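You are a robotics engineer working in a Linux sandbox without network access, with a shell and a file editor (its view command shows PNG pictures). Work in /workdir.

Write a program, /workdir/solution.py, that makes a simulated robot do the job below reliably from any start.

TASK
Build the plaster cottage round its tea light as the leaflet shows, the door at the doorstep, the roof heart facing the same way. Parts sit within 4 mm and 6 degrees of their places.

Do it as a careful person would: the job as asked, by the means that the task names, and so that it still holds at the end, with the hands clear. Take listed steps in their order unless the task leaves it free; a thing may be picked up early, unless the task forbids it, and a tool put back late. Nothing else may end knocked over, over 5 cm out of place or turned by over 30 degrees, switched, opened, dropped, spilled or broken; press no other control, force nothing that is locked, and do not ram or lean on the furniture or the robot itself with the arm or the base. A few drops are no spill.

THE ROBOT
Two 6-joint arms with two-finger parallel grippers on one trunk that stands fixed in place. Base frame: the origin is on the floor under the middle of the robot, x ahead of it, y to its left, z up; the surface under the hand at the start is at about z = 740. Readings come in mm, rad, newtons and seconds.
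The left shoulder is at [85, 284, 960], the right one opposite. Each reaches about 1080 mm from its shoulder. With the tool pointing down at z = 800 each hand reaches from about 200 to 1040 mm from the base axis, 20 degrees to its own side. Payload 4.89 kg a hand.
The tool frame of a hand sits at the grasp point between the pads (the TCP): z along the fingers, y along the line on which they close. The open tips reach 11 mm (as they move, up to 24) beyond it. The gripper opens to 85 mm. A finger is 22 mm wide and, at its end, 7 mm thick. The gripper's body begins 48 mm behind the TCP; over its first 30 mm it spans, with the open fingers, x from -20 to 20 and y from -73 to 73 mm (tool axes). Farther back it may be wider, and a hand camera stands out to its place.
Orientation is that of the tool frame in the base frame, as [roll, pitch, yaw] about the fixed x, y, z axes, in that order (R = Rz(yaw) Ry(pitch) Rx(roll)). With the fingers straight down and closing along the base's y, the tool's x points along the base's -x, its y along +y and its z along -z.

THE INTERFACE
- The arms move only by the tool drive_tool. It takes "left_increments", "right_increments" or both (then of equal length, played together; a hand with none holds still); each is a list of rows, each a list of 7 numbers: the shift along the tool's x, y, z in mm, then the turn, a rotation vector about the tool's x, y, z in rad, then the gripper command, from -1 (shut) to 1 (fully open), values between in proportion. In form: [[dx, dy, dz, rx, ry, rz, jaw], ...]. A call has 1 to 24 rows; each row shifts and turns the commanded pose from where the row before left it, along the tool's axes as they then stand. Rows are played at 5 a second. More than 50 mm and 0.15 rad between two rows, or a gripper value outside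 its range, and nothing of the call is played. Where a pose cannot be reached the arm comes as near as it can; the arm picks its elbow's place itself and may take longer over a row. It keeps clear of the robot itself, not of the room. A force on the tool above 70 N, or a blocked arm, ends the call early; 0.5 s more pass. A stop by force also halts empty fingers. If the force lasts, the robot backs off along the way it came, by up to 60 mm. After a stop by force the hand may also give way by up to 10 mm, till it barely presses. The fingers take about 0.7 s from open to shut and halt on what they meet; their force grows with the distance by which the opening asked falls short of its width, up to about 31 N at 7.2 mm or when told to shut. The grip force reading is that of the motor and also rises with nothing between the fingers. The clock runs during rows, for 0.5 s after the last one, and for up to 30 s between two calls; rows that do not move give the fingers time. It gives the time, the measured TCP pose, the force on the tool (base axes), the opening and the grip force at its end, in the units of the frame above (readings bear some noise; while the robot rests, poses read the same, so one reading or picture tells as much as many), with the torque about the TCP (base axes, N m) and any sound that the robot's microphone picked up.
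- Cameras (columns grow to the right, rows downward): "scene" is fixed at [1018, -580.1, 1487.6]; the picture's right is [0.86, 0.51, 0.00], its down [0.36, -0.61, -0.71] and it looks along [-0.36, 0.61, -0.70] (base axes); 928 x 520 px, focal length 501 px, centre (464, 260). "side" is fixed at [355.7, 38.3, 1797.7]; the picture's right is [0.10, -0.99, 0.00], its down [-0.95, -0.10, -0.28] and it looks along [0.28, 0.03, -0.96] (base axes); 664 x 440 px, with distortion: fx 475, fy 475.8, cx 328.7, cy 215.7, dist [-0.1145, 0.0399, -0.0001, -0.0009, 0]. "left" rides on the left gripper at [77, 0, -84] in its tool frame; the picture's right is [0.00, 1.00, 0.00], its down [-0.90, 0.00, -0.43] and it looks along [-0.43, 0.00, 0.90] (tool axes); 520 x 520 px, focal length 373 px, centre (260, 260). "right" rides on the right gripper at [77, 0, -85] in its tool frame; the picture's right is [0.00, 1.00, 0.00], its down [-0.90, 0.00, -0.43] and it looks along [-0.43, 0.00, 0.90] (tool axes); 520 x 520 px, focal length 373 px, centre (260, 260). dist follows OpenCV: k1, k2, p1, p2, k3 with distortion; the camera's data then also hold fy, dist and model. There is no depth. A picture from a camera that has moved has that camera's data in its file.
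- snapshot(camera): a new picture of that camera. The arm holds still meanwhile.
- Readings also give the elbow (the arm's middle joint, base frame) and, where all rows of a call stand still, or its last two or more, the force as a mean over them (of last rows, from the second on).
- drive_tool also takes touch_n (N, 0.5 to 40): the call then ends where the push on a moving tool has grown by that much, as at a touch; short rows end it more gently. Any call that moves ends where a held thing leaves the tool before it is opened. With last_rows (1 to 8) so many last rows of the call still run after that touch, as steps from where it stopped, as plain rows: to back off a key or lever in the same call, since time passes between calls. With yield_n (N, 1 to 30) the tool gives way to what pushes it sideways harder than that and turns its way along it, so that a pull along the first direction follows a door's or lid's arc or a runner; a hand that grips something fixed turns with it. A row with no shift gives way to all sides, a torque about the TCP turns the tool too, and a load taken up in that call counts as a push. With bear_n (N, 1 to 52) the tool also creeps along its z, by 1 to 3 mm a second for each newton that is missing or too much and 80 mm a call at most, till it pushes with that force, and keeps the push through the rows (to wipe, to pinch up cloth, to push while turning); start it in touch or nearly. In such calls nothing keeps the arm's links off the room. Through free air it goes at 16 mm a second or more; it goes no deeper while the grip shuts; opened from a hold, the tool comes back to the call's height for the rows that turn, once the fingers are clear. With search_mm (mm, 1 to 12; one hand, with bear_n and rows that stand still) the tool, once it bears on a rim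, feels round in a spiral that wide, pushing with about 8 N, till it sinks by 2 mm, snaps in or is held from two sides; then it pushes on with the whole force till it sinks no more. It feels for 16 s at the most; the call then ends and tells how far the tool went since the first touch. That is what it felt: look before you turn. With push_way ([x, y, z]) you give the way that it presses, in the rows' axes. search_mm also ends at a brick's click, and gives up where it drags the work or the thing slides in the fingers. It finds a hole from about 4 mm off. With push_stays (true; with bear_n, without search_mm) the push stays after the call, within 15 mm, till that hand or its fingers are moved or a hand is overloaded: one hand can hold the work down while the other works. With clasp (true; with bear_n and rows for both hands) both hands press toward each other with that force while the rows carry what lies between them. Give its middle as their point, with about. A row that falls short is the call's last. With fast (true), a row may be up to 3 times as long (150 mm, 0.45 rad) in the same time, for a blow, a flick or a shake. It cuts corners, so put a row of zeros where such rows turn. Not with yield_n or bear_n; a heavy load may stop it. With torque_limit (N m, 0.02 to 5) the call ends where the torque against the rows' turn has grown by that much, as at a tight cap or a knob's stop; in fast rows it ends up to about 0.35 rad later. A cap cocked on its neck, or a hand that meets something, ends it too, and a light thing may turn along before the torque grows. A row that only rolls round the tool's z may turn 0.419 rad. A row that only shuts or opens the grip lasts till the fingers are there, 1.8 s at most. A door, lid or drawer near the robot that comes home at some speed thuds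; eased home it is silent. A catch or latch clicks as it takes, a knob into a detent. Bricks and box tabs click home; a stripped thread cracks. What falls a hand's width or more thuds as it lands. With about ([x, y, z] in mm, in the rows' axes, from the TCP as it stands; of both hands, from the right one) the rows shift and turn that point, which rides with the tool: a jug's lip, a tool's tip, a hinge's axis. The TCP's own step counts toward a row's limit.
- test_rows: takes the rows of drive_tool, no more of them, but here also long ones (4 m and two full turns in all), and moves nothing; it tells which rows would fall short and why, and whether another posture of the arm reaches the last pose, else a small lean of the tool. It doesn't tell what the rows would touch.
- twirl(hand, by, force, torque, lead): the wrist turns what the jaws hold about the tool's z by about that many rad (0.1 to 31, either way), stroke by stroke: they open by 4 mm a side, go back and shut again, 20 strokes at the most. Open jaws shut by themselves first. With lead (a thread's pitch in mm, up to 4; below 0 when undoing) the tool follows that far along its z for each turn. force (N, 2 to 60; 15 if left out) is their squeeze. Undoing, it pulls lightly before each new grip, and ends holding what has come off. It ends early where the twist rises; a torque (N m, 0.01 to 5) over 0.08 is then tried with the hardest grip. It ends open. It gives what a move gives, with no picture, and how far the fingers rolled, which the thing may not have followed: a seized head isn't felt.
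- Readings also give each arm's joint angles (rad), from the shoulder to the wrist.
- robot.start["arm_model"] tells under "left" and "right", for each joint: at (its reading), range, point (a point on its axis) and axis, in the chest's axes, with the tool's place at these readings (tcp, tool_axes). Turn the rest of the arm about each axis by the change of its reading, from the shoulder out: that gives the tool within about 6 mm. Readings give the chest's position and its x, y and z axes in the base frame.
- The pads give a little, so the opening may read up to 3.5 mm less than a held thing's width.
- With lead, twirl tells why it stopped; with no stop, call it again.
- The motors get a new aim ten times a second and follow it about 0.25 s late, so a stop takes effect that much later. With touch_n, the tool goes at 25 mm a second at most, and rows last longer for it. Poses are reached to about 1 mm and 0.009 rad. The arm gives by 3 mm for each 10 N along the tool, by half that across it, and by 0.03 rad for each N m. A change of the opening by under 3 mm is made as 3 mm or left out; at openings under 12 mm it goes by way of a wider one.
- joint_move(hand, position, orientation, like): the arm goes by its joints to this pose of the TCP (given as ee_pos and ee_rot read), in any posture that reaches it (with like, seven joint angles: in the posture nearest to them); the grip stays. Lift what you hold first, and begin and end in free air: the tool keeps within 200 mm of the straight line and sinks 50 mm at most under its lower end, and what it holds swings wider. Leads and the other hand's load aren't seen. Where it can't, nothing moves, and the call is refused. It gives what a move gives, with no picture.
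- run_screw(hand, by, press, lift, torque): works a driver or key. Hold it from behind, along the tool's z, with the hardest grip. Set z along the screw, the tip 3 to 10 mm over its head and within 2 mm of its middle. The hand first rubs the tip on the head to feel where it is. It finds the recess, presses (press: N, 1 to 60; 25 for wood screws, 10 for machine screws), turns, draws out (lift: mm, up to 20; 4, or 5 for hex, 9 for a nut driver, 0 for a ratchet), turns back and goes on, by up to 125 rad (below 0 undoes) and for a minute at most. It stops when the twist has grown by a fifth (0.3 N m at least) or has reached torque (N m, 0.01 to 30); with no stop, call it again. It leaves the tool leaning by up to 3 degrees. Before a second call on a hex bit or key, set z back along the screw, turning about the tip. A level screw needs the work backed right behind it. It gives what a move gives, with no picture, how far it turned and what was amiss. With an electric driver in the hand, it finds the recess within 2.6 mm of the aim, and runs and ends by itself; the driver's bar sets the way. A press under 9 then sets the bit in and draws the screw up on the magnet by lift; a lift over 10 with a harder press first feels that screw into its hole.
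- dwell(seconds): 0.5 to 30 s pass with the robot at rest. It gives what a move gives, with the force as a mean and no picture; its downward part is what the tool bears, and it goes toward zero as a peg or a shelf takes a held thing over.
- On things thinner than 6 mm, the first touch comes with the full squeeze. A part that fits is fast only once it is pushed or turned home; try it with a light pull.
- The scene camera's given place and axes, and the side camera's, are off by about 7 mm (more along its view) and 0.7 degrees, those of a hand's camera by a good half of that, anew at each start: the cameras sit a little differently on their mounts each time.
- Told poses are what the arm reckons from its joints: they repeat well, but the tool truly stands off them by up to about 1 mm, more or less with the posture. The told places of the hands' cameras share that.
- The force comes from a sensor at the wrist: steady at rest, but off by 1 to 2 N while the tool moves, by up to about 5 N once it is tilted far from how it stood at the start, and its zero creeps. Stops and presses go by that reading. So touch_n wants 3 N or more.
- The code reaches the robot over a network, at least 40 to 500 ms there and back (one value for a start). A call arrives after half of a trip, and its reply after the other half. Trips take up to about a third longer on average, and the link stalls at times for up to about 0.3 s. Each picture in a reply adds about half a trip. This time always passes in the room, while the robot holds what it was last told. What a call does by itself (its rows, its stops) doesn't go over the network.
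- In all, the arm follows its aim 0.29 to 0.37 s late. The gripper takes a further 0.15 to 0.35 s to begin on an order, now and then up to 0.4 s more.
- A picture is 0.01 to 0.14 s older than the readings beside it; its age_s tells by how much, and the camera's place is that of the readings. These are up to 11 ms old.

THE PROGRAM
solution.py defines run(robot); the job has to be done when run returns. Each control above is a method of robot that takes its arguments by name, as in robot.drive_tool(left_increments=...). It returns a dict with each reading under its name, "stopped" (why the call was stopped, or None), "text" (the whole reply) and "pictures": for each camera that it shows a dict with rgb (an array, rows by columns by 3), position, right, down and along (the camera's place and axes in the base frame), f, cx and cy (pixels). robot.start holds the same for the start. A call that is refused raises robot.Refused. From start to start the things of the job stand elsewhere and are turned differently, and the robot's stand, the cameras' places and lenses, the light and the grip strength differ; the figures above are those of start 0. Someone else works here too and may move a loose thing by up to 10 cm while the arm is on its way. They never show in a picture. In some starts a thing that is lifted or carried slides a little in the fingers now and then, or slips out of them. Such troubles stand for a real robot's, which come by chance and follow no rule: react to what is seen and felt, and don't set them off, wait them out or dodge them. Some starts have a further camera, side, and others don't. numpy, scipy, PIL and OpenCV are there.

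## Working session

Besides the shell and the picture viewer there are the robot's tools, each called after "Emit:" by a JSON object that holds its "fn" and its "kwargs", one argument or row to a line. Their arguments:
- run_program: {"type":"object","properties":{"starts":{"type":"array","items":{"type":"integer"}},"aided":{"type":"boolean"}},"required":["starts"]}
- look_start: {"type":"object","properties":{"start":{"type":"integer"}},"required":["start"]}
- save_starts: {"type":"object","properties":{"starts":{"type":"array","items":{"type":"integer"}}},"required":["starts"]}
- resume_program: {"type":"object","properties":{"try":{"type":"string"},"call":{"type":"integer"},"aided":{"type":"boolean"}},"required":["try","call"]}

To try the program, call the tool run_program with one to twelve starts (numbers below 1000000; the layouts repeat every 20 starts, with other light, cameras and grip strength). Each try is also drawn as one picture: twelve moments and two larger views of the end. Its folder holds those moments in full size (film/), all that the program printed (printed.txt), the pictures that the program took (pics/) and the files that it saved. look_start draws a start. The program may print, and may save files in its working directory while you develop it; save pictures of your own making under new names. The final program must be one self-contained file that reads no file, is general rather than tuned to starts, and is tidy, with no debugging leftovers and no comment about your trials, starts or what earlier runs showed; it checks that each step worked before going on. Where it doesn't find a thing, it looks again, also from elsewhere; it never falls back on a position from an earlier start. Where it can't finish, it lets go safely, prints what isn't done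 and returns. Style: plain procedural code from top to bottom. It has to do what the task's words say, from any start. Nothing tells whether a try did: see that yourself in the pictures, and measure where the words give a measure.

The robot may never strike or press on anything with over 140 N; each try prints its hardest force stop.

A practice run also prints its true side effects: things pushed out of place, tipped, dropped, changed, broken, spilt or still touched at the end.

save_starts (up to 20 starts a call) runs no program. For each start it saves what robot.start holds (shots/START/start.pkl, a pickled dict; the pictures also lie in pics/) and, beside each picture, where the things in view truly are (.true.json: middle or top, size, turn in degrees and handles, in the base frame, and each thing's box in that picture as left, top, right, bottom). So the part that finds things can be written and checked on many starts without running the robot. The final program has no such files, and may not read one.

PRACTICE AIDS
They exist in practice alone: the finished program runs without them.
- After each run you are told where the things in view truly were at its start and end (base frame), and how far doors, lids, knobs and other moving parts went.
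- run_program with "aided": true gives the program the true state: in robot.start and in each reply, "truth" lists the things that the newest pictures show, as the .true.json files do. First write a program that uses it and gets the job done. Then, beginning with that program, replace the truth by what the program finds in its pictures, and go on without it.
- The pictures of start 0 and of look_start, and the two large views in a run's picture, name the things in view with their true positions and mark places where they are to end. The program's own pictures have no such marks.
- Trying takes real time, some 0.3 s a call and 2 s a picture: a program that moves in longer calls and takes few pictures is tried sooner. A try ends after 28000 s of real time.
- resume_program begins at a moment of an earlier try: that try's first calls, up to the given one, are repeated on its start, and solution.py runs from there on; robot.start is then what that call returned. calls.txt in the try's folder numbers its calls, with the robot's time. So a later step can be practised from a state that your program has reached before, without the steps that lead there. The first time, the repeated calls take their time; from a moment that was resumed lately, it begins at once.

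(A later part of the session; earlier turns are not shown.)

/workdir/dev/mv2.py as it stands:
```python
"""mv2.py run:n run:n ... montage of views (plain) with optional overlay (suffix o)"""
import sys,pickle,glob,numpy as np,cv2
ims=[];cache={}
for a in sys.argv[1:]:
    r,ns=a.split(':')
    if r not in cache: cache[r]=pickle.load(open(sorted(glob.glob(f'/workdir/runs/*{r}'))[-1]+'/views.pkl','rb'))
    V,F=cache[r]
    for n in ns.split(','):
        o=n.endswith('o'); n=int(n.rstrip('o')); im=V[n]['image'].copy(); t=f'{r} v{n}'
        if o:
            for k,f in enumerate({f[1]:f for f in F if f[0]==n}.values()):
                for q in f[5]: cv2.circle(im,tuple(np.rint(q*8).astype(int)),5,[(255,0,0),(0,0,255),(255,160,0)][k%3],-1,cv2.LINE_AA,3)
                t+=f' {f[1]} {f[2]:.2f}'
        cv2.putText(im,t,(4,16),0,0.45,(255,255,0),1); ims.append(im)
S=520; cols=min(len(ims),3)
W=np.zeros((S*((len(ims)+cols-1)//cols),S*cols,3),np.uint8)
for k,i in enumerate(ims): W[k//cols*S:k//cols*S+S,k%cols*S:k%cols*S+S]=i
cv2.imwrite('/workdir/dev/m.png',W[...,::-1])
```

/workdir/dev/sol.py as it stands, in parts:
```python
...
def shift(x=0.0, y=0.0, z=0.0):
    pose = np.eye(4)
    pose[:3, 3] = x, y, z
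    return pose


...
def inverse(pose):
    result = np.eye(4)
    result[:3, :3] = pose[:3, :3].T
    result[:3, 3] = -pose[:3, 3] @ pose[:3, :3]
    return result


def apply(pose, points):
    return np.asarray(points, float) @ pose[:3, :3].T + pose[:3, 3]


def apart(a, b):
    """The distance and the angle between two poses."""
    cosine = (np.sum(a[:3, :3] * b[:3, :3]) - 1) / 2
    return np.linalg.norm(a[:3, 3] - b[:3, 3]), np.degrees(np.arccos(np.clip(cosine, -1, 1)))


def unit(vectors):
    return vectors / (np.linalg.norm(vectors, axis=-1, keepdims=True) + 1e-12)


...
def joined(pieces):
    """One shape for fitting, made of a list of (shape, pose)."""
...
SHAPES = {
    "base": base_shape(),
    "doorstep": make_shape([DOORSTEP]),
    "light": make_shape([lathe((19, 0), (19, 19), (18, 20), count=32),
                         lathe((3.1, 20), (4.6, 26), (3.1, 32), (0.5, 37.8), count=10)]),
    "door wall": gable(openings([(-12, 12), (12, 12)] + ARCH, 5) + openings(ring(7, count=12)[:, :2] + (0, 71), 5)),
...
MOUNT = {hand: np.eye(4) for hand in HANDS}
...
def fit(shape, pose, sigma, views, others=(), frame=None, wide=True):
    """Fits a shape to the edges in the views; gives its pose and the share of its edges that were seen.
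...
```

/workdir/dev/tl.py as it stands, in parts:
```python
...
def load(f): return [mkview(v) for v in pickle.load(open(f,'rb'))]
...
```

Emit:
{"fn": "run_program", "kwargs": {
  "starts": [110,111,112,113,114,115,116,117,118,119]
}}

```text
start 110: the program ran to its end; ended at 819 s after 349 calls; force stops 0; side effects: none; picture: runs/030_start110/film.png
truly, at the start (base frame, mm): cottage base middle [432.0, 34.0, 752.0], turned -141.0 degrees; battery tea light middle [728.0, -298.0, 759.0], turned -57.0 degrees; cottage heart wall middle [585.0, 408.0, 810.0], turned -81.0 degrees; cottage door wall middle [605.0, 278.0, 810.0], turned -81.0 degrees; cottage side wall middle [516.0, 398.0, 780.0], turned -81.0 degrees; cottage side wall middle [536.0, 267.0, 780.0], turned -81.0 degrees; cottage roof slab middle [666.0, -146.0, 754.0], turned -171.0 degrees; cottage roof slab middle [500.0, -131.0, 754.0], turned 97.0 degrees; cottage ridge beam middle [432.0, -220.0, 746.0], turned -106.0 degrees; cottage chimney middle [581.0, 84.0, 756.0], turned 34.0 degrees; cottage roof heart middle [628.0, -273.0, 764.0], turned -100.0 degrees; wall rack middle [560.0, 338.0, 749.0], turned -81.0 degrees; blue mould half middle [619.0, -417.0, 749.0], turned -87.0 degrees; pink mould half middle [519.0, -417.0, 750.0], turned -87.0 degrees; cottage leaflet middle [863.0, 71.0, 873.0], turned -86.0 degrees
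truly, at the end (base frame, mm): cottage base middle [432.0, 34.0, 752.0], turned -141.0 degrees; battery tea light middle [431.0, 33.0, 771.0], turned -17.0 degrees; cottage heart wall middle [460.0, -1.0, 814.0], turned -141.0 degrees; cottage door wall middle [403.0, 68.0, 814.0], turned 40.0 degrees; cottage side wall middle [463.0, 59.0, 784.0], turned 129.0 degrees; cottage side wall middle [400.0, 9.0, 784.0], turned -51.0 degrees; cottage roof slab middle [405.0, 12.0, 838.0], turned -141.0 degrees; cottage roof slab middle [458.0, 55.0, 838.0], turned 39.0 degrees; cottage ridge beam middle [432.0, 34.0, 858.0], turned -141.0 degrees; cottage chimney middle [460.0, -1.0, 880.0], turned 14.0 degrees; cottage roof heart middle [403.0, 68.0, 888.0], turned -141.0 degrees; pink mould half middle [519.0, -417.0, 750.0], turned -87.0 degrees; wall rack middle [560.0, 338.0, 749.0], turned -81.0 degrees; blue mould half middle [619.0, -417.0, 749.0], turned -87.0 degrees
The cottage is built.

start 111: the program ran to its end; ended at 775 s after 340 calls; force stops 0; side effects: none; picture: runs/030_start111/film.png
truly, at the start (base frame, mm): cottage base middle [758.0, 150.0, 752.0], turned 172.0 degrees; battery tea light middle [798.0, -7.0, 759.0], turned 173.0 degrees; cottage heart wall middle [757.0, 472.0, 810.0], turned -109.0 degrees; cottage door wall middle [715.0, 347.0, 810.0], turned -109.0 degrees; cottage side wall middle [690.0, 495.0, 780.0], turned -109.0 degrees; cottage side wall middle [648.0, 370.0, 780.0], turned -109.0 degrees; cottage roof slab middle [641.0, 19.0, 754.0], turned -90.0 degrees; cottage roof slab middle [677.0, -62.0, 754.0], turned 96.0 degrees; cottage ridge beam middle [516.0, -198.0, 746.0],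 turned 83.0 degrees; cottage chimney middle [792.0, -64.0, 756.0], turned 43.0 degrees; cottage roof heart middle [819.0, -181.0, 764.0], turned 5.0 degrees; pink mould half middle [619.0, -317.0, 750.0], turned -87.0 degrees; wall rack middle [703.0, 421.0, 749.0], turned -109.0 degrees; blue mould half middle [719.0, -317.0, 749.0], turned -87.0 degrees
truly, at the end (base frame, mm): cottage base middle [758.0, 150.0, 752.0], turned 172.0 degrees; battery tea light middle [758.0, 150.0, 771.0], turned -150.0 degrees; cottage heart wall middle [753.0, 106.0, 814.0], turned 172.0 degrees; cottage door wall middle [764.0, 195.0, 814.0], turned 172.0 degrees; cottage side wall middle [719.0, 156.0, 784.0], turned 82.0 degrees; cottage side wall middle [798.0, 145.0, 784.0], turned 82.0 degrees; cottage roof slab middle [725.0, 154.0, 838.0], turned 173.0 degrees; cottage roof slab middle [792.0, 145.0, 838.0], turned -7.0 degrees; cottage ridge beam middle [759.0, 150.0, 858.0], turned -8.0 degrees; cottage chimney middle [753.0, 106.0, 880.0], turned 64.0 degrees; cottage roof heart middle [765.0, 196.0, 888.0], turned -8.0 degrees; pink mould half middle [619.0, -317.0, 750.0], turned -87.0 degrees
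The cottage is built.

start 112: the program ran to its end; ended at 979 s after 431 calls; force stops 0; side effects: none; picture: runs/030_start112/film.png
truly, at the start (base frame, mm): cottage base middle [697.0, 71.0, 752.0], turned -90.0 degrees; battery tea light middle [852.0, 99.0, 759.0], turned 79.0 degrees; cottage heart wall middle [798.0, 385.0, 810.0], turned -78.0 degrees; cottage door wall middle [826.0, 256.0, 810.0], turned -78.0 degrees; cottage side wall middle [730.0, 370.0, 780.0], turned -78.0 degrees; cottage side wall middle [757.0, 241.0, 780.0], turned -78.0 degrees; cottage roof slab middle [729.0, -67.0, 754.0], turned -104.0 degrees; cottage roof slab middle [779.0, -188.0, 754.0], turned -111.0 degrees; cottage ridge beam middle [554.0, -105.0, 746.0], turned 151.0 degrees; cottage chimney middle [879.0, -231.0, 756.0], turned -36.0 degrees; cottage roof heart middle [974.0, -239.0, 764.0], turned -52.0 degrees; pink mould half middle [669.0, -417.0, 750.0], turned -87.0 degrees; blue mould half middle [769.0, -417.0, 749.0], turned -87.0 degrees; wall rack middle [778.0, 313.0, 749.0], turned -78.0 degrees
truly, at the end (base frame, mm): cottage base middle [697.0, 71.0, 752.0], turned -90.0 degrees; battery tea light middle [697.0, 72.0, 771.0], turned 79.0 degrees; cottage heart wall middle [742.0, 72.0, 814.0], turned 90.0 degrees; cottage door wall middle [652.0, 72.0, 814.0], turned -90.0 degrees; cottage side wall middle [696.0, 111.0, 784.0], turned 0.0 degrees; cottage side wall middle [697.0, 31.0, 784.0], turned 0.0 degrees; cottage roof slab middle [697.0, 106.0, 838.0], turned 90.0 degrees; cottage roof slab middle [697.0, 38.0, 838.0], turned -90.0 degrees; cottage ridge beam middle [697.0, 72.0, 858.0], turned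 90.0 degrees; cottage chimney middle [742.0, 72.0, 880.0], turned -6.0 degrees; cottage roof heart middle [652.0, 71.0, 888.0], turned 90.0 degrees
The cottage is built.

start 113: the program ran to its end; ended at 1081 s after 456 calls; force stops 0; side effects: none; picture: runs/030_start113/film.png
truly, at the start (base frame, mm): cottage base middle [657.0, 82.0, 752.0], turned -102.0 degrees; battery tea light middle [915.0, -29.0, 759.0], turned 53.0 degrees; cottage heart wall middle [751.0, 402.0, 810.0], turned -91.0 degrees; cottage door wall middle [750.0, 270.0, 810.0], turned -91.0 degrees; cottage side wall middle [681.0, 403.0, 780.0], turned -91.0 degrees; cottage side wall middle [680.0, 271.0, 780.0], turned -91.0 degrees; cottage roof slab middle [585.0, -109.0, 754.0], turned -15.0 degrees; cottage roof slab middle [827.0, 58.0, 754.0], turned -168.0 degrees; cottage ridge beam middle [687.0, -219.0, 746.0], turned -18.0 degrees; cottage chimney middle [751.0, -163.0, 756.0], turned -126.0 degrees; cottage roof heart middle [840.0, -201.0, 764.0], turned -11.0 degrees; wall rack middle [715.0, 336.0, 749.0], turned -91.0 degrees; pink mould half middle [719.0, -417.0, 750.0], turned -87.0 degrees; blue mould half middle [819.0, -417.0, 749.0], turned -87.0 degrees
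truly, at the end (base frame, mm): cottage base middle [657.0, 82.0, 752.0], turned -102.0 degrees; battery tea light middle [657.0, 81.0, 771.0], turned 56.0 degrees; cottage heart wall middle [702.0, 73.0, 814.0], turned 78.0 degrees; cottage door wall middle [613.0, 92.0, 814.0], turned -102.0 degrees; cottage side wall middle [666.0, 120.0, 784.0], turned 168.0 degrees; cottage side wall middle [648.0, 42.0, 784.0], turned -12.0 degrees; cottage roof slab middle [650.0, 49.0, 838.0], turned -102.0 degrees; cottage roof slab middle [664.0, 116.0, 838.0], turned 78.0 degrees; cottage ridge beam middle [657.0, 82.0, 858.0], turned -102.0 degrees; cottage chimney middle [701.0, 73.0, 880.0], turned -108.0 degrees; cottage roof heart middle [612.0, 92.0, 888.0], turned 78.0 degrees
The cottage is built.

start 114: the program ran to its end; ended at 1274 s after 498 calls; force stops 0; side effects: none; picture: runs/030_start114/film.png
truly, at the start (base frame, mm): cottage base middle [579.0, 60.0, 752.0], turned -102.0 degrees; battery tea light middle [721.0, 39.0, 759.0], turned -90.0 degrees; cottage heart wall middle [711.0, 403.0, 810.0], turned -94.0 degrees; cottage door wall middle [701.0, 271.0, 810.0], turned -94.0 degrees; cottage side wall middle [641.0, 408.0, 780.0], turned -94.0 degrees; cottage side wall middle [631.0, 276.0, 780.0], turned -94.0 degrees; cottage roof slab middle [408.0, 65.0, 754.0], turned -167.0 degrees; cottage roof slab middle [551.0, -100.0, 754.0], turned 53.0 degrees; cottage ridge beam middle [466.0, -243.0, 746.0], turned -80.0 degrees; cottage chimney middle [770.0, -103.0, 756.0], turned -3.0 degrees; cottage roof heart middle [655.0, -151.0, 764.0], turned 91.0 degrees; wall rack middle [671.0, 340.0, 749.0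], turned -94.0 degrees; blue mould half middle [619.0, -367.0, 749.0], turned -87.0 degrees; pink mould half middle [519.0, -367.0, 750.0], turned -87.0 degrees; cottage leaflet middle [882.0, 142.0, 873.0], turned -90.0 degrees
truly, at the end (base frame, mm): cottage base middle [579.0, 60.0, 752.0], turned -102.0 degrees; battery tea light middle [579.0, 60.0, 771.0], turned -103.0 degrees; cottage heart wall middle [623.0, 52.0, 814.0], turned 78.0 degrees; cottage door wall middle [535.0, 70.0, 814.0], turned 78.0 degrees; cottage side wall middle [587.0, 99.0, 784.0], turned 168.0 degrees; cottage side wall middle [571.0, 21.0, 784.0], turned 168.0 degrees; cottage roof slab middle [585.0, 94.0, 838.0], turned 78.0 degrees; cottage roof slab middle [572.0, 27.0, 838.0], turned -102.0 degrees; cottage ridge beam middle [578.0, 61.0, 858.0], turned -102.0 degrees; cottage chimney middle [623.0, 52.0, 880.0], turned 15.0 degrees; cottage roof heart middle [535.0, 70.0, 888.0], turned 78.0 degrees; pink mould half middle [519.0, -367.0, 750.0], turned -87.0 degrees; clamp base middle [544.0, -573.0, 774.0], turned -90.0 degrees; blue mould half middle [619.0, -367.0, 749.0], turned -87.0 degrees
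The cottage is built.

start 115: the program ran to its end; ended at 922 s after 378 calls; force stops 0; side effects: none; picture: runs/030_start115/film.png
truly, at the start (base frame, mm): cottage base middle [670.0, 100.0, 752.0], turned 177.0 degrees; battery tea light middle [794.0, -151.0, 759.0], turned 109.0 degrees; cottage heart wall middle [600.0, 390.0, 810.0], turned -121.0 degrees; cottage door wall middle [532.0, 277.0, 810.0], turned -121.0 degrees; cottage side wall middle [540.0, 426.0, 780.0], turned -121.0 degrees; cottage side wall middle [472.0, 313.0, 780.0], turned -121.0 degrees; cottage roof slab middle [439.0, 26.0, 754.0], turned 60.0 degrees; cottage roof slab middle [473.0, 146.0, 754.0], turned 71.0 degrees; cottage ridge beam middle [629.0, -68.0, 746.0], turned -26.0 degrees; cottage chimney middle [739.0, -191.0, 756.0], turned -163.0 degrees; cottage roof heart middle [736.0, -270.0, 764.0], turned 127.0 degrees; wall rack middle [536.0, 352.0, 749.0], turned -121.0 degrees; pink mould half middle [519.0, -367.0, 750.0], turned -87.0 degrees; blue mould half middle [619.0, -367.0, 749.0], turned -87.0 degrees; cottage leaflet middle [878.0, 114.0, 873.0], turned -92.0 degrees
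truly, at the end (base frame, mm): cottage base middle [670.0, 100.0, 752.0], turned 177.0 degrees; battery tea light middle [670.0, 100.0, 771.0], turned 121.0 degrees; cottage heart wall middle [668.0, 55.0, 814.0], turned 177.0 degrees; cottage door wall middle [672.0, 146.0, 814.0], turned 177.0 degrees; cottage side wall middle [630.0, 103.0, 784.0], turned 87.0 degrees; cottage side wall middle [710.0, 99.0, 784.0], turned 87.0 degrees; cottage roof slab middle [636.0, 102.0, 838.0], turned 177.0 degrees; cottage roof slab middle [704.0, 99.0, 838.0], turned -3.0 degrees; cottage ridge beam middle [671.0, 101.0, 858.0], turned -3.0 degrees; cottage chimney middle [668.0, 56.0, 880.0], turned -151.0 degrees; cottage roof heart middle [673.0, 145.0, 888.0], turned 177.0 degrees; pink mould half middle [519.0, -367.0, 750.0], turned -87.0 degrees; wall rack middle [536.0, 352.0, 749.0], turned -121.0 degrees; clamp base middle [544.0, -573.0, 774.0], turned -90.0 degrees; blue mould half middle [619.0, -367.0, 749.0], turned -87.0 degrees
The cottage is built.

start 116: the program ran to its end; ended at 2768 s after 1170 calls; force stops 0; side effects: none; picture: runs/030_start116/film.png
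truly, at the start (base frame, mm): cottage base middle [588.0, 46.0, 752.0], turned 94.0 degrees; battery tea light middle [670.0, -141.0, 759.0], turned -27.0 degrees; cottage heart wall middle [724.0, 352.0, 810.0], turned -115.0 degrees; cottage door wall middle [668.0, 233.0, 810.0], turned -115.0 degrees; cottage side wall middle [661.0, 382.0, 780.0], turned -115.0 degrees; cottage side wall middle [605.0, 262.0, 780.0], turned -115.0 degrees; cottage roof slab middle [529.0, -80.0, 754.0], turned -95.0 degrees; cottage roof slab middle [441.0, -179.0, 754.0], turned 92.0 degrees; cottage ridge beam middle [577.0, -309.0, 746.0], turned -81.0 degrees; cottage chimney middle [839.0, -242.0, 756.0], turned 85.0 degrees; cottage roof heart middle [764.0, -176.0, 764.0], turned 7.0 degrees; wall rack middle [664.0, 307.0, 749.0], turned -115.0 degrees; cottage leaflet middle [883.0, 78.0, 873.0], turned -90.0 degrees; pink mould half middle [519.0, -417.0, 750.0], turned -87.0 degrees; blue mould half middle [619.0, -417.0, 749.0], turned -87.0 degrees
truly, at the end (base frame, mm): cottage base middle [610.0, 44.0, 752.0], turned 87.0 degrees; battery tea light middle [610.0, -192.0, 759.0], turned -52.0 degrees; cottage heart wall middle [499.0, 284.0, 802.0], turned 180.0 degrees; cottage door wall middle [668.0, 41.0, 814.0], turned 87.0 degrees; cottage side wall middle [600.0, 84.0, 784.0], turned 177.0 degrees; cottage side wall middle [477.0, 195.0, 772.0], turned 180.0 degrees; cottage roof slab middle [529.0, -80.0, 754.0], turned -95.0 degrees; cottage roof slab middle [441.0, -179.0, 754.0], turned 92.0 degrees; cottage ridge beam middle [577.0, -309.0, 746.0], turned -81.0 degrees; cottage chimney middle [839.0, -242.0, 756.0], turned 85.0 degrees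; cottage roof heart middle [764.0, -176.0, 764.0], turned 7.0 degrees; pink mould half middle [519.0, -417.0, 750.0], turned -87.0 degrees; blue mould half middle [619.0, -417.0, 749.0], turned -87.0 degrees
Not done: tea light, door wall, heart wall, second side wall, first roof slab, second roof slab, ridge beam, roof heart, chimney

start 117: the program ran to its end; ended at 818 s after 365 calls; force stops 0; side effects: none; picture: runs/030_start117/film.png
truly, at the start (base frame, mm): cottage base middle [610.0, 45.0, 752.0], turned 16.0 degrees; battery tea light middle [873.0, -109.0, 759.0], turned 53.0 degrees; cottage heart wall middle [625.0, 390.0, 810.0], turned -80.0 degrees; cottage door wall middle [648.0, 260.0, 810.0], turned -80.0 degrees; cottage side wall middle [556.0, 377.0, 780.0], turned -80.0 degrees; cottage side wall middle [579.0, 247.0, 780.0], turned -80.0 degrees; cottage roof slab middle [513.0, -133.0, 754.0], turned -31.0 degrees; cottage roof slab middle [771.0, -21.0, 754.0], turned 179.0 degrees; cottage ridge beam middle [729.0, -133.0, 746.0], turned 84.0 degrees; cottage chimney middle [858.0, -291.0, 756.0], turned -178.0 degrees; cottage roof heart middle [719.0, -205.0, 764.0], turned 156.0 degrees; wall rack middle [602.0, 318.0, 749.0], turned -80.0 degrees; pink mould half middle [619.0, -367.0, 750.0], turned -87.0 degrees; blue mould half middle [719.0, -367.0, 749.0], turned -87.0 degrees
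truly, at the end (base frame, mm): cottage base middle [610.0, 45.0, 752.0], turned 16.0 degrees; battery tea light middle [610.0, 45.0, 771.0], turned 68.0 degrees; cottage heart wall middle [598.0, 89.0, 814.0], turned -164.0 degrees; cottage door wall middle [622.0, 2.0, 814.0], turned 16.0 degrees; cottage side wall middle [572.0, 34.0, 784.0], turned 106.0 degrees; cottage side wall middle [648.0, 56.0, 784.0], turned -74.0 degrees; cottage roof slab middle [643.0, 54.0, 838.0], turned 16.0 degrees; cottage roof slab middle [578.0, 36.0, 838.0], turned -164.0 degrees; cottage ridge beam middle [610.0, 45.0, 858.0], turned -164.0 degrees; cottage chimney middle [598.0, 89.0, 880.0], turned -148.0 degrees; cottage roof heart middle [622.0, 2.0, 888.0], turned -165.0 degrees; wall rack middle [602.0, 318.0, 749.0], turned -80.0 degrees; pink mould half middle [619.0, -367.0, 750.0], turned -87.0 degrees
The cottage is built.

start 118: the program ran to its end; ended at 960 s after 383 calls; force stops 0; side effects: none; picture: runs/030_start118/film.png
truly, at the start (base frame, mm): cottage base middle [602.0, 51.0, 752.0], turned -89.0 degrees; battery tea light middle [727.0, -16.0, 759.0], turned -7.0 degrees; cottage heart wall middle [674.0, 362.0, 810.0], turned -74.0 degrees; cottage door wall middle [710.0, 235.0, 810.0], turned -74.0 degrees; cottage side wall middle [606.0, 343.0, 780.0], turned -74.0 degrees; cottage side wall middle [642.0, 216.0, 780.0], turned -74.0 degrees; cottage roof slab middle [599.0, -67.0, 754.0], turned 96.0 degrees; cottage roof slab middle [584.0, -192.0, 754.0], turned 94.0 degrees; cottage ridge beam middle [591.0, -281.0, 746.0], turned 70.0 degrees; cottage chimney middle [750.0, -79.0, 756.0], turned -153.0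 degrees; cottage roof heart middle [872.0, -115.0, 764.0], turned 71.0 degrees; wall rack middle [658.0, 289.0, 749.0], turned -74.0 degrees; pink mould half middle [569.0, -417.0, 750.0], turned -87.0 degrees; blue mould half middle [669.0, -417.0, 749.0], turned -87.0 degrees
truly, at the end (base frame, mm): cottage base middle [602.0, 51.0, 752.0], turned -89.0 degrees; battery tea light middle [601.0, 52.0, 771.0], turned -6.0 degrees; cottage heart wall middle [647.0, 52.0, 814.0], turned 91.0 degrees; cottage door wall middle [557.0, 51.0, 814.0], turned -89.0 degrees; cottage side wall middle [601.0, 91.0, 784.0], turned 1.0 degrees; cottage side wall middle [603.0, 11.0, 784.0], turned 1.0 degrees; cottage roof slab middle [601.0, 86.0, 838.0], turned 91.0 degrees; cottage roof slab middle [603.0, 17.0, 838.0], turned -89.0 degrees; cottage ridge beam middle [601.0, 51.0, 858.0], turned 91.0 degrees; cottage chimney middle [647.0, 52.0, 880.0], turned -137.0 degrees; cottage roof heart middle [558.0, 50.0, 888.0], turned 92.0 degrees; pink mould half middle [569.0, -417.0, 750.0], turned -87.0 degrees
The cottage is built.

start 119: the program ran to its end; ended at 908 s after 368 calls; force stops 0; side effects: none; picture: runs/030_start119/film.png
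truly, at the start (base frame, mm): cottage base middle [627.0, 23.0, 752.0], turned -3.0 degrees; battery tea light middle [845.0, -171.0, 759.0], turned -62.0 degrees; cottage heart wall middle [730.0, 371.0, 810.0], turned -97.0 degrees; cottage door wall middle [714.0, 240.0, 810.0], turned -97.0 degrees; cottage side wall middle [661.0, 379.0, 780.0], turned -97.0 degrees; cottage side wall middle [645.0, 248.0, 780.0], turned -97.0 degrees; cottage roof slab middle [711.0, -158.0, 754.0], turned 120.0 degrees; cottage roof slab middle [820.0, 164.0, 754.0], turned -162.0 degrees; cottage ridge beam middle [474.0, -135.0, 746.0], turned -112.0 degrees; cottage chimney middle [754.0, 8.0, 756.0], turned -110.0 degrees; cottage roof heart middle [711.0, -247.0, 764.0], turned -166.0 degrees; wall rack middle [688.0, 310.0, 749.0], turned -97.0 degrees; pink mould half middle [619.0, -417.0, 750.0], turned -87.0 degrees; blue mould half middle [719.0, -417.0, 749.0], turned -87.0 degrees
truly, at the end (base frame, mm): cottage base middle [627.0, 23.0, 752.0], turned -3.0 degrees; battery tea light middle [627.0, 23.0, 771.0], turned -50.0 degrees; cottage heart wall middle [629.0, 69.0, 814.0], turned 177.0 degrees; cottage door wall middle [625.0, -22.0, 814.0], turned 178.0 degrees; cottage side wall middle [667.0, 21.0, 784.0], turned 88.0 degrees; cottage side wall middle [587.0, 26.0, 784.0], turned 87.0 degrees; cottage roof slab middle [661.0, 21.0, 838.0], turned -3.0 degrees; cottage roof slab middle [593.0, 25.0, 838.0], turned 177.0 degrees; cottage ridge beam middle [628.0, 24.0, 858.0], turned -2.0 degrees; cottage chimney middle [630.0, 68.0, 880.0], turned -112.0 degrees; cottage roof heart middle [625.0, -22.0, 888.0], turned 177.0 degrees; pink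 mould half middle [619.0, -417.0, 750.0], turned -87.0 degrees
The cottage is built.
```

```bash
cd /workdir; python3 dev/st.py 030 1100 | cut -c1-1100
```

```text
110  survey ds0.85/0.2|tl:.|dw:.|hw:.|fsw:..|ssw:..|frs:.|srs:.|rb:.|rh:.|c:. t=819.0
111  survey ds0.8/0.32|tl:.|dw:.|hw:.|fsw:..|ssw:..|frs:2S[1,1,0].|srs:.|rb:.|rh:.|c:. t=775.2
112  survey ds0.84/0.29|tl:.|dw:(7)(7).|hw:.|fsw:2S[-0,3,0]..|ssw:2S[0,6,-0]..|frs: survey ds0.91/0.16|frs:.|srs:.|rb:2.|rh:2S[3,8,-0].|c:. t=979.2
113  survey ds0.67/0.3|tl:(7)2S[-1,2,2].|dw:(7).|hw:2S[-1,3,4]2S[-0,7,7]!insert failed 10.0 [70!2S[-0,9,9] downT survey ds0.71/0.3|hw:.|fsw:..|ssw:..|frs:.|srs:.|rb:.|rh:.|c:. t=1081.0
114  survey ds0.72/0.18|tl:.|dw:.|hw:2S[2,13,0]!insert failed 10.1 [62!S[2,13,0] downT survey ds0.88/0.2|hw:(7)(6)2(7)2.|fsw:..|ssw:..|frs:.|srs:2S[-0,2,4].|rb:DROP survey ds0.89/0.15|rb:.|rh:2S[-2,5,-1].|c:. t=1274.3
115  survey ds0.76/0.22|tl:.|dw:2S[0,2,1].|hw:.|fsw:..|ssw:..|frs:2S[-0,0,-1].|srs:.|rb:.|rh:22S[1,6,-0].|c:. t=922.0
116  survey ds0.79/0.33|tl:.|dw:.|hw:.|fsw:2S[0,-0,1]..|ssw:2(2)(66)(10)(10)(10)!insert failed 10.1 [57!2S[-2,-1,24] downT survey ds0.62/0.12!doubt door wall 0.28 0!!doubt heart wall 0.23 ! found!not found heart wall 0!|dw:S[0,-0,1].S[0,-0,1](30)S[0,-0,1](14)S[0,-0,1](9)S[0,-0,1](8)S[0,-0,1](9)S[0,-0,1](9)S[0,-0,1](9)S[0,-0,1](9)S[0,-0,1](11)S[0,-0,1](9)S[0,-0,1](8)S[0,-0,1](9)S[0,-0,1](9)S[0,-0,1](9)!insert failed 10.1 [64!S[0,-0,2] downT survey miss['door wall']ds0.31/0.11!not found door wall 0.!!not found door wall 0.!!not found door wall 0.!!doubt light 0.3 0.36! found|tl:S[-0,1,0]!insert failed 37.9 [59!S[-0,1,-1] downT survey miss['door wall']ds0.3/0.12!not found door wall 0.!!not found door wall 0.!!not found door wall 0.!|tl:(8)(8)(8)(8)(8)(7)(8)(8)(8)(8)(8)(8)!insert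 failed 37.9 [59! downT survey miss['door wall']ds0.32/0.12!not found door wall 0.!!not found door wall 0.!nowaynoway!not found door wall 0.!|tl:(8)(8)(8)(8)(8)(8)!insert failed 37.7 [59! downT survey miss['door wall']ds0.31/0.12!not found door wall 0.!!not found door wall 0.!!not found door wall 0.!|tl:(8)(8)(8)
117  survey ds0.84/0.33|tl:.|dw:.|hw:.|fsw:..|ssw:..|frs:.|srs:.|rb:.|rh:.|c:. t=817.7
118  survey ds0.8/0.12|tl:.|dw:.|hw:(6)2S[-0,-1,1].|fsw:..|ssw:2S[-0,5,0]..|frs:.|srs:.|rb:.|rh:2S[-0,-0,-4].|c:. t=959.5
119  survey ds0.89/0.3|tl:.|dw:.|hw:.|fsw:..|ssw:..|frs:2.|srs:2.|rb:.|rh:.|c:. t=907.7
```

```bash
cd /workdir; awk '/===== second side/{c++} c==1' runs/030_start116/log.txt | grep -v -E "steer" | cut -c1-150 | sed 's/(left hand): the force.*//' | head -62
```

```text
===== second side wall 443.2
  view 55 left 447.5 call 189
pick side wall left 1.0 [ 0.61 -0.51  0.    0.    0.    0.14] 0.46
  view 56 left 454.9 call 193
gripped 10.1 25.6 [-0.1 -1.5  0.8] [-0.    0.   66.75  0.   -0.    0.  ]
  view 57 left 462.4 call 196
  view 58 left 465.4 call 199
second look 0.92 0.95 0.96 [-0.12 -0.09 -0.6  -0.01  0.48 -0.04]
held 0.92  [ 0.2   0.    0.65  0.   -0.23  0.  ] 10.1
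cottage 0.9 [-0.44  0.5   0.02  0.    0.    0.06] 741.12
  view 59 left 471.3 call 201
held 0.94  [-0.05 -0.05  0.65 -0.02 -0.23  0.04] 10.1
cottage 0.9 [ 0.21 -0.19  0.36  0.    0.   -0.  ] 741.48
stopped left stopped in row 4 
stopped left stopped in row 7 
lowered (0, 0) 2.22 [ 0.1 -2.4  1.5] [0.13 0.03 0.04] [-0.3  -1.21 67.22 -0.33  0.46 -0.02]
stopped left stopped in row 3 
  view 60 left 485.5 call 211
cottage 0.86 [-0.31  0.23 -0.7   0.    0.   -0.1 ] 740.78
stopped left stopped in row 3 
stopped left stopped in row 6 
lowered (0, 0) 65.62 [ 0.1 -1.6  1.1] [0.06 0.03 0.03] [-0.21 -0.62 65.62  0.14  0.29  0.13]
stopped left stopped in row 3 
  view 61 left 492.6 call 216
cottage 0.57 [-0.36  3.62 -0.11  0.    0.   -1.44] 740.67
stopped left stopped in row 3 
stopped left stopped in row 11 
lowered (0, 0) 9.83 [ 0.1 -1.8  0.8] [ 0.24 -0.07  0.01] [ 6.81 -0.34  9.83 -0.16 -0.63  0.89]
stopped left stopped in row 3 
  view 62 left 499.6 call 221
cottage 0.58 [ 0.14  4.01 -0.08  0.    0.   -1.14] 740.6
stopped left stopped in row 3 
stopped left stopped in row 8 
lowered (0, 0.9) 9.81 [-0.2 -1.4  0.9] [ 0.17 -0.08  0.  ] [ 6.12 -0.12  9.81 -0.16 -0.46  0.94]
stopped left stopped in row 3 
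  view 63 left 506.3 call 226
cottage 0.59 [-0.12  2.67  0.03  0.    0.   -1.36] 740.63
stopped left stopped in row 3 
stopped left stopped in row 8 
lowered (0, -0.9) 9.97 [ 0.8 -1.4  0.7] [ 0.2  -0.05  0.  ] [ 4.96 -0.71  9.97  0.07 -0.4   0.7 ]
  view 64 left 513.0 call 231
cottage 0.5 [-0.47  2.5  -0.11  0.    0.   -1.03] 740.52
!! insert failed 10.1 [579.6   5.2 832.4]
  view 65 left 517.1 call 233
  view 66 left 520.3 call 236
second look 0.46 0.83 0.91 [-1.8   0.01 -1.28  0.09 24.37 -0.08]
held 0.91 SLID [-1.75 -0.08 -0.59  0.04 24.14 -0.09] 10.1
  view 67 left 528.6 call 240
held 0.96 SLID [-1.78 -0.07 -0.55  0.1  24.14 -0.11] 10.1
stopped left stopped in row 10 
set down True [ 0.76 -0.01  0.74  0.05  0.12 -0.17] [-0.6 -1.5  1.9]
  view 68 right 552.8 call 249
  view 69 right 557.5 call 251
  view 70 right 562.2 call 253
  view 71 right 566.4 call 255
  view 72 right 570.3 call 257
  view 73 right 574.4 call 259
  view 74 left 584.5 call 262
  view 75 left 588.9 call 264
  view 76 left 593.4 call 266
  view 77 left 597.4 call 268
  view 78 left 602.1 call 270
```

```bash
cd /workdir; python3 dev/mv2.py 030_start116:53o,58o,59o,60o,61o,64o; awk '/===== first side/{c++} c==1' runs/030_start116/log.txt | grep -v -E "steer" | cut -c1-150 | sed 's/(left hand): the force.*//' | head -26;  grep -E "^(inspect|lowered)" runs/030_start116/log.txt | head -6 | cut -c1-150
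```

```text
===== first side wall 355.6
  view 46 left 361.7 call 145
pick side wall left 1.0 [ 0.66 -0.49  0.    0.    0.    0.2 ] 0.4
  view 47 left 369.3 call 149
gripped 10.1 25.4 [ 0.7 -0.6  0.6] [-0.    0.   66.75  0.   -0.    0.  ]
  view 48 left 376.7 call 152
  view 49 left 379.7 call 155
second look 0.88 0.94 0.94 [ 0.49 -0.09 -0.34 -0.06  0.45  0.06]
held 0.94 SLID [ 0.14 -0.09 -0.39 -0.06  0.74  0.06] 10.1
cottage 0.9 [ 0.01  0.03  0.07  0.    0.   -0.03] 740.79
  view 50 left 386.1 call 157
held 0.93 SLID [ 0.27 -0.11 -0.6  -0.1   0.76  0.09] 10.1
cottage 0.89 [-0.02 -0.18  0.09  0.    0.    0.12] 740.87
lowered (0, 0) -4.34 [ 0.5 -0.1  0.2] [0.   0.05 0.01] [-0.31  0.09 60.66  0.25  0.35 -0.21]
  view 51 left 402.9 call 167
cottage 0.83 [-0.08  0.25  0.02  0.    0.   -0.08] 740.9
stopped left stopped in row 7 
lowered (0, 0) -0.26 [1.5 0.  0.8] [0.   0.22 0.02] [-0.41 -0.66 -0.26  0.31  0.46 -0.14]
  view 52 left 424.5 call 181
  view 53 left 432.3 call 184
  view 54 left 443.2 call 187
cottage 0.9 [ 0.01 -0.16  0.2   0.    0.   -0.09] 741.1
inspect first side wall 0.99 [0.55 0.86 0.   0.   0.   0.12]
built side wall 0.99 0.99 [-0.01 -1.15 -0.76 -0.97 -0.15  0.02]
built door wall 0.91 0.91 [ 0.12 -0.38  0.17 -0.1  -0.03 -0.49]
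built heart wall 0.92 0.92 [ 0.08  0.16  0.19  0.08 -0.    0.19]
lowered (0, 0) 0.05 [ 0.4 -1.   1.1] [0.15 0.02 0.01] [ 0.12  0.04  0.05  0.02 -0.11  0.26]
inspect tea light 0.96 [ 0.11  0.05  0.    0.    0.   -0.01]
lowered (0, 0) -0.18 [ 0.1 -0.6  0.6] [0.1  0.01 0.  ] [-0.74  0.05 -0.18 -0.2  -0.17  0.2 ]
inspect door wall 0.92 [-0.09  0.06  0.    0.    0.    0.48]
lowered (0, 0) -0.73 [-0.2 -0.4  0.4] [ 0.08 -0.01  0.01] [-0.05 -0.47 -0.73  0.17 -0.34 -0.12]
inspect heart wall 0.95 [ 0.17 -0.55  0.    0.    0.   -0.04]
```

View /workdir/dev/m.png

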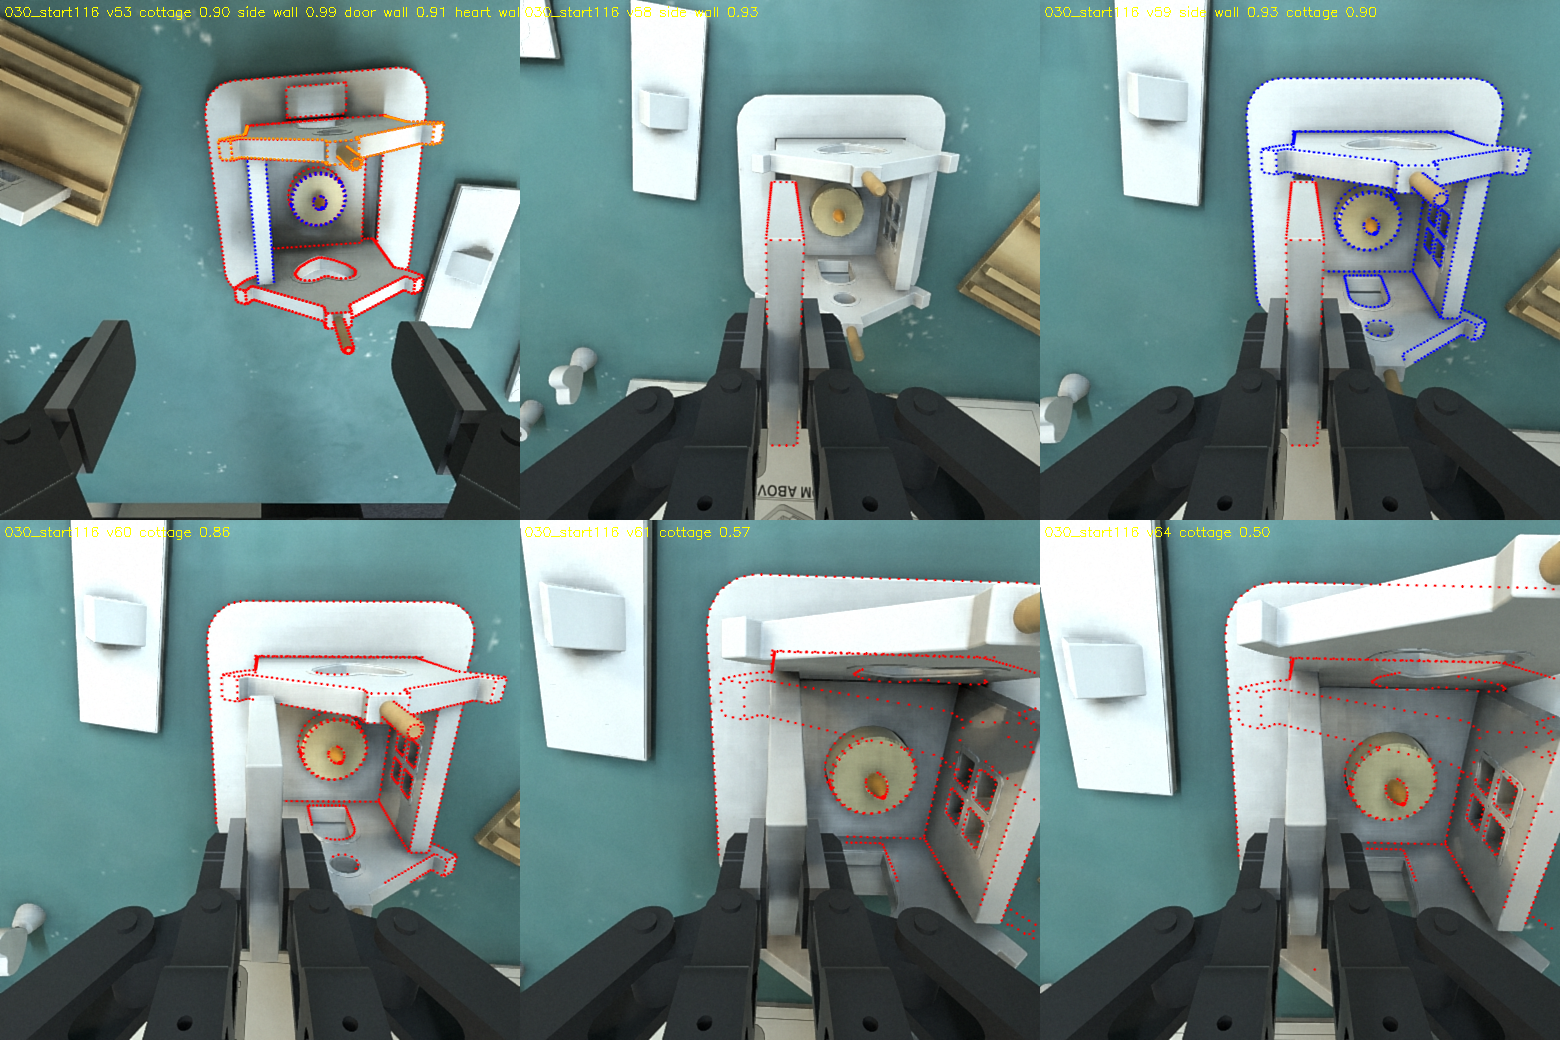

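```bash
cd /workdir/dev; export OMP_NUM_THREADS=1; cat > b1.py <<'EOF'
from tl import *
import glob
res=collections.defaultdict(list)
for run in sorted(glob.glob('/workdir/runs/029_start*')+glob.glob('/workdir/runs/030_start*')):
    if run.endswith('116'): continue
    V,F=pickle.load(open(run+'/views.pkl','rb'))
    for n in range(1,len(V)-4):
        if V[n-1]['held'] and not V[n]['held']:
            hand,(kind,hp)=next(iter(V[n-1]['held'].items()))
            new=[(k,p,s) for k,p,s in V[n+3]['things'] if s and s not in [t[2] for t in V[n]['things']]]
            if not new or new[0][0]!=kind: continue
            fitted=new[0][1]; b3=next(p for k,p,s in V[n+3]['things'] if k=='base'); b0=next(p for k,p,s in V[n]['things'] if k=='base')
            bel=min((p for k,p,s in V[n]['things'] if k==kind and not s),key=lambda p:apart(p,fitted)[0])
            d=apply(b0@inverse(b3)@fitted,(0,0,0))-bel[:3,3]
            ax=unit(V[n]['tool'][:3,0]*(1,1,0)); ay=unit(V[n]['tool'][:3,1]*(1,1,0))
            res[kind].append((d@ax,d@ay,hand=='left'))
for k,r in res.items():
    r=np.array(r); print(k,len(r),'mean',r.mean(0).round(2),'std',r.std(0).round(2)[:2],'x:',np.sort(r[:,0]).round(1) if 'wall' in k else '')
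EOF
python3 b1.py
```

```text
light 19 mean [ 0.37 -0.03  0.47] std [0.24 0.1 ] x: 
door wall 19 mean [ 0.47 -0.05  1.  ] std [0.27 0.35] x: [0.  0.1 0.1 0.2 0.2 0.3 0.4 0.4 0.4 0.5 0.5 0.6 0.6 0.6 0.6 0.6 0.8 0.9 1. ]
heart wall 19 mean [ 0.52 -0.    1.  ] std [0.35 0.28] x: [-0.1 -0.1  0.2  0.2  0.3  0.3  0.3  0.4  0.5  0.5  0.5  0.6  0.6  0.8  0.9  1.   1.   1.   1.1]
side wall 38 mean [ 0.29 -0.05  1.  ] std [0.32 0.19] x: [-0.4 -0.2 -0.2 -0.  -0.  -0.  -0.   0.1  0.1  0.1  0.1  0.2  0.2  0.2  0.2  0.2  0.2  0.2  0.3  0.3  0.3  0.3  0.3  0.3  0.4  0.4  0.4  0.4  0.4  0.5  0.5  0.5  0.5  0.5  0.6  0.6  1.1  1.4]
slab 38 mean [-0.24 -0.01  0.5 ] std [0.38 0.27] x: 
beam 19 mean [0.27 0.04 0.21] std [0.25 0.17] x: 
heart 19 mean [ 0.19 -0.01  0.05] std [0.39 0.22] x: 
chimney 19 mean [0.36 0.07 0.37] std [0.31 0.19] x: 
```

```bash
cd /workdir/dev; export OMP_NUM_THREADS=1; cat > b2.py <<'EOF'
from tl import *
import glob
res=collections.defaultdict(list)
for run in sorted(glob.glob('/workdir/runs/029_start*')+glob.glob('/workdir/runs/030_start*')):
    if run.endswith('116'): continue
    V,F=pickle.load(open(run+'/views.pkl','rb'))
    for n in range(1,len(V)-4):
        if V[n-1]['held'] and not V[n]['held']:
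            hand,(kind,hp)=next(iter(V[n-1]['held'].items()))
            if 'wall' not in kind: continue
            new=[(k,p,s) for k,p,s in V[n+3]['things'] if s and s not in [t[2] for t in V[n]['things']]]
            if not new or new[0][0]!=kind: continue
            fitted=new[0][1]; b3=next(p for k,p,s in V[n+3]['things'] if k=='base'); b0=next(p for k,p,s in V[n]['things'] if k=='base')
            bel=min((p for k,p,s in V[n]['things'] if k==kind and not s),key=lambda p:apart(p,fitted)[0])
            v=dict(V[n-1]); v['image']=v['image'].astype(np.float32); MOUNT[hand]=v['mount']
            pieces=[(SHAPES[k],inverse(b0)@p) for k,p,s in V[n]['things'] if s or k=='base']
            whole=joined(pieces); oth=[(SHAPES[kind],v['tool']@hp)]
            ax=unit(V[n]['tool'][:3,0]*(1,1,0)); out=[b0[2,3]-740,b3[2,3]-740]
            for sz in (0.5,0.1,0):
                b,_=fit(whole,shift(z=740-b0[2,3])@b0,(2,2,sz,0,0,1),[v],oth)
                out.append((apply(b@inverse(b3)@fitted,(0,0,0))-bel[:3,3])@ax)
            res[kind].append(out)
for k,r in res.items():
    r=np.array(r); print(k,len(r),'mean',r.mean(0).round(2),'std',r.std(0).round(2))
EOF
python3 b2.py
```

```text
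door wall 19 mean [-0.05  0.07  0.47  0.48  0.48] std [0.17 0.28 0.27 0.28 0.29]
heart wall 19 mean [0.23 0.4  0.52 0.45 0.44] std [0.2  0.29 0.37 0.38 0.39]
side wall 38 mean [0.32 0.53 0.29 0.2  0.18] std [0.23 0.2  0.32 0.32 0.32]
```

```bash
cd /workdir; grep -h -A1 "^lowered" runs/029_start*/log.txt runs/030_start*/log.txt | grep -E "^lowered.* (5|6|7)[0-9]\.[0-9]+ +-?[0-9.]+ +-?[0-9.]+ +-?[0-9.]+ *\]$" | awk '{print $4}' | sort -n | tr '\n' ' '; echo; awk '/===== second side/{c++} c==1' runs/030_start116/log.txt | grep -v -E "steer|^  view [0-9]+ (right|left).* call 2[5-9]" | cut -c1-150 | sed 's/(left hand): the force.*//' | sed -n '50,95p' | grep -v "^stopped"
```

```text
-5.02 -4.99 -4.69 -4.52 -4.49 -4.45 -4.42 -4.36 -4.34 -4.3 -4.28 -4.26 -4.2 -4.2 -4.16 -4.14 -4.09 -4.02 -3.99 -3.99 -3.99 -3.94 -3.83 -3.76 -3.74 -3.74 -3.71 -3.71 -3.66 -3.66 -3.61 -3.61 -3.58 -3.45 -3.43 -3.42 -3.38 -3.32 -3.26 2.22 65.62 
set down True [ 0.76 -0.01  0.74  0.05  0.12 -0.17] [-0.6 -1.5  1.9]
  view 68 right 552.8 call 249
cottage 0.67 [-0.81  2.38 -0.58  0.    0.   -1.09] 740.05
stock [('base', 575.0, 44.0, 0.57), ('leaflet', 883.0, 78.0, 0.83), ('leaflet', 883.0, -623.0, 0.76), ('rack', 664.0, 308.0, 0.93), ('side wall', 477.
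missing []
cottage 0.62 [ 0.21 -0.05  0.16  0.    0.    0.03] 740.21
doorstep 0.62 0.12
built side wall 0.97 0.97 [-0.26 -1.32  0.   -1.04 -0.07 -0.2 ]
built door wall 0.28 0.37 [-0.26  3.66  4.63  6.51 -1.29  0.48]
!! doubt door wall 0.28 0.37
built heart wall 0.23 0.23 [-2.08  0.2  -1.93 -0.38  1.07 -1.  ]
!! doubt heart wall 0.23 0.23
built light 0.96 0.96 [-0.14 -0.05  0.34  0.25  0.25 -0.09]
astray door wall [620.3   43.41 814.46] 0.94 [511.59  45.6  814.73] [-0.32  0.    0.95]
found door wall 0.94 [511.6   45.68 814.57] [-0.32  0.    0.95]
astray heart wall [530.72  45.   814.46] 0.93 [511.74  45.66 814.82] [-0.32  0.    0.95]
  view 92 left 707.9 call 301
  view 93 left 712.3 call 303
  view 94 left 715.9 call 305
!! not found heart wall 0.93
===== door wall 715.9
  view 95 left 732.5 call 308
pick door wall left 0.91 [ 0.06  0.16  0.06 -0.    0.03 -0.1 ] 1.62
  view 96 left 740.1 call 312
gripped 10.1 26.2 [-0.4 -1.4  0.8] [  11.68    0.     85.62  -14.12    0.   -179.45]
  view 97 left 750.6 call 316
held 0.96 SLID [ 0.46 -0.   -0.28  0.    0.53  0.  ] 10.1
cottage 0.91 [0.35 0.22 0.01 0.   0.   0.15] 740.22
  view 98 left 755.3 call 318
held 0.95 SLID [ 0.19 -0.06 -0.35  0.02  0.54 -0.12] 10.1
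cottage 0.89 [-0.14 -0.25 -0.05  0.    0.   -0.03] 740.17
lowered (0, 0) -4.3 [-0.9 -1.4 -0.1] [ 0.22 -0.13  0.02] [-0.71  0.25 54.7  -0.15 -0.2  -0.16]
  view 99 left 772.8 call 330
held 0.96 SLID [ 0.19 -0.   -0.34  0.03  0.59 -0.17] 10.1
cottage 0.81 [ 0.17  0.2   0.1   0.    0.   -0.03] 740.27
lowered (0, 0) 30.22 [-3.8 -1.7  0.2] [0.06 0.29 0.05] [-1.03  2.52 30.22  0.48  0.27  0.24]
  view 100 left 779.0 call 335
held 0.97 SLID [ 0.17  0.07 -0.26  0.13  0.64 -0.24] 10.1
cottage 0.77 [ 0.19 -4.47  0.01  0.    0.   -0.18] 740.28
```

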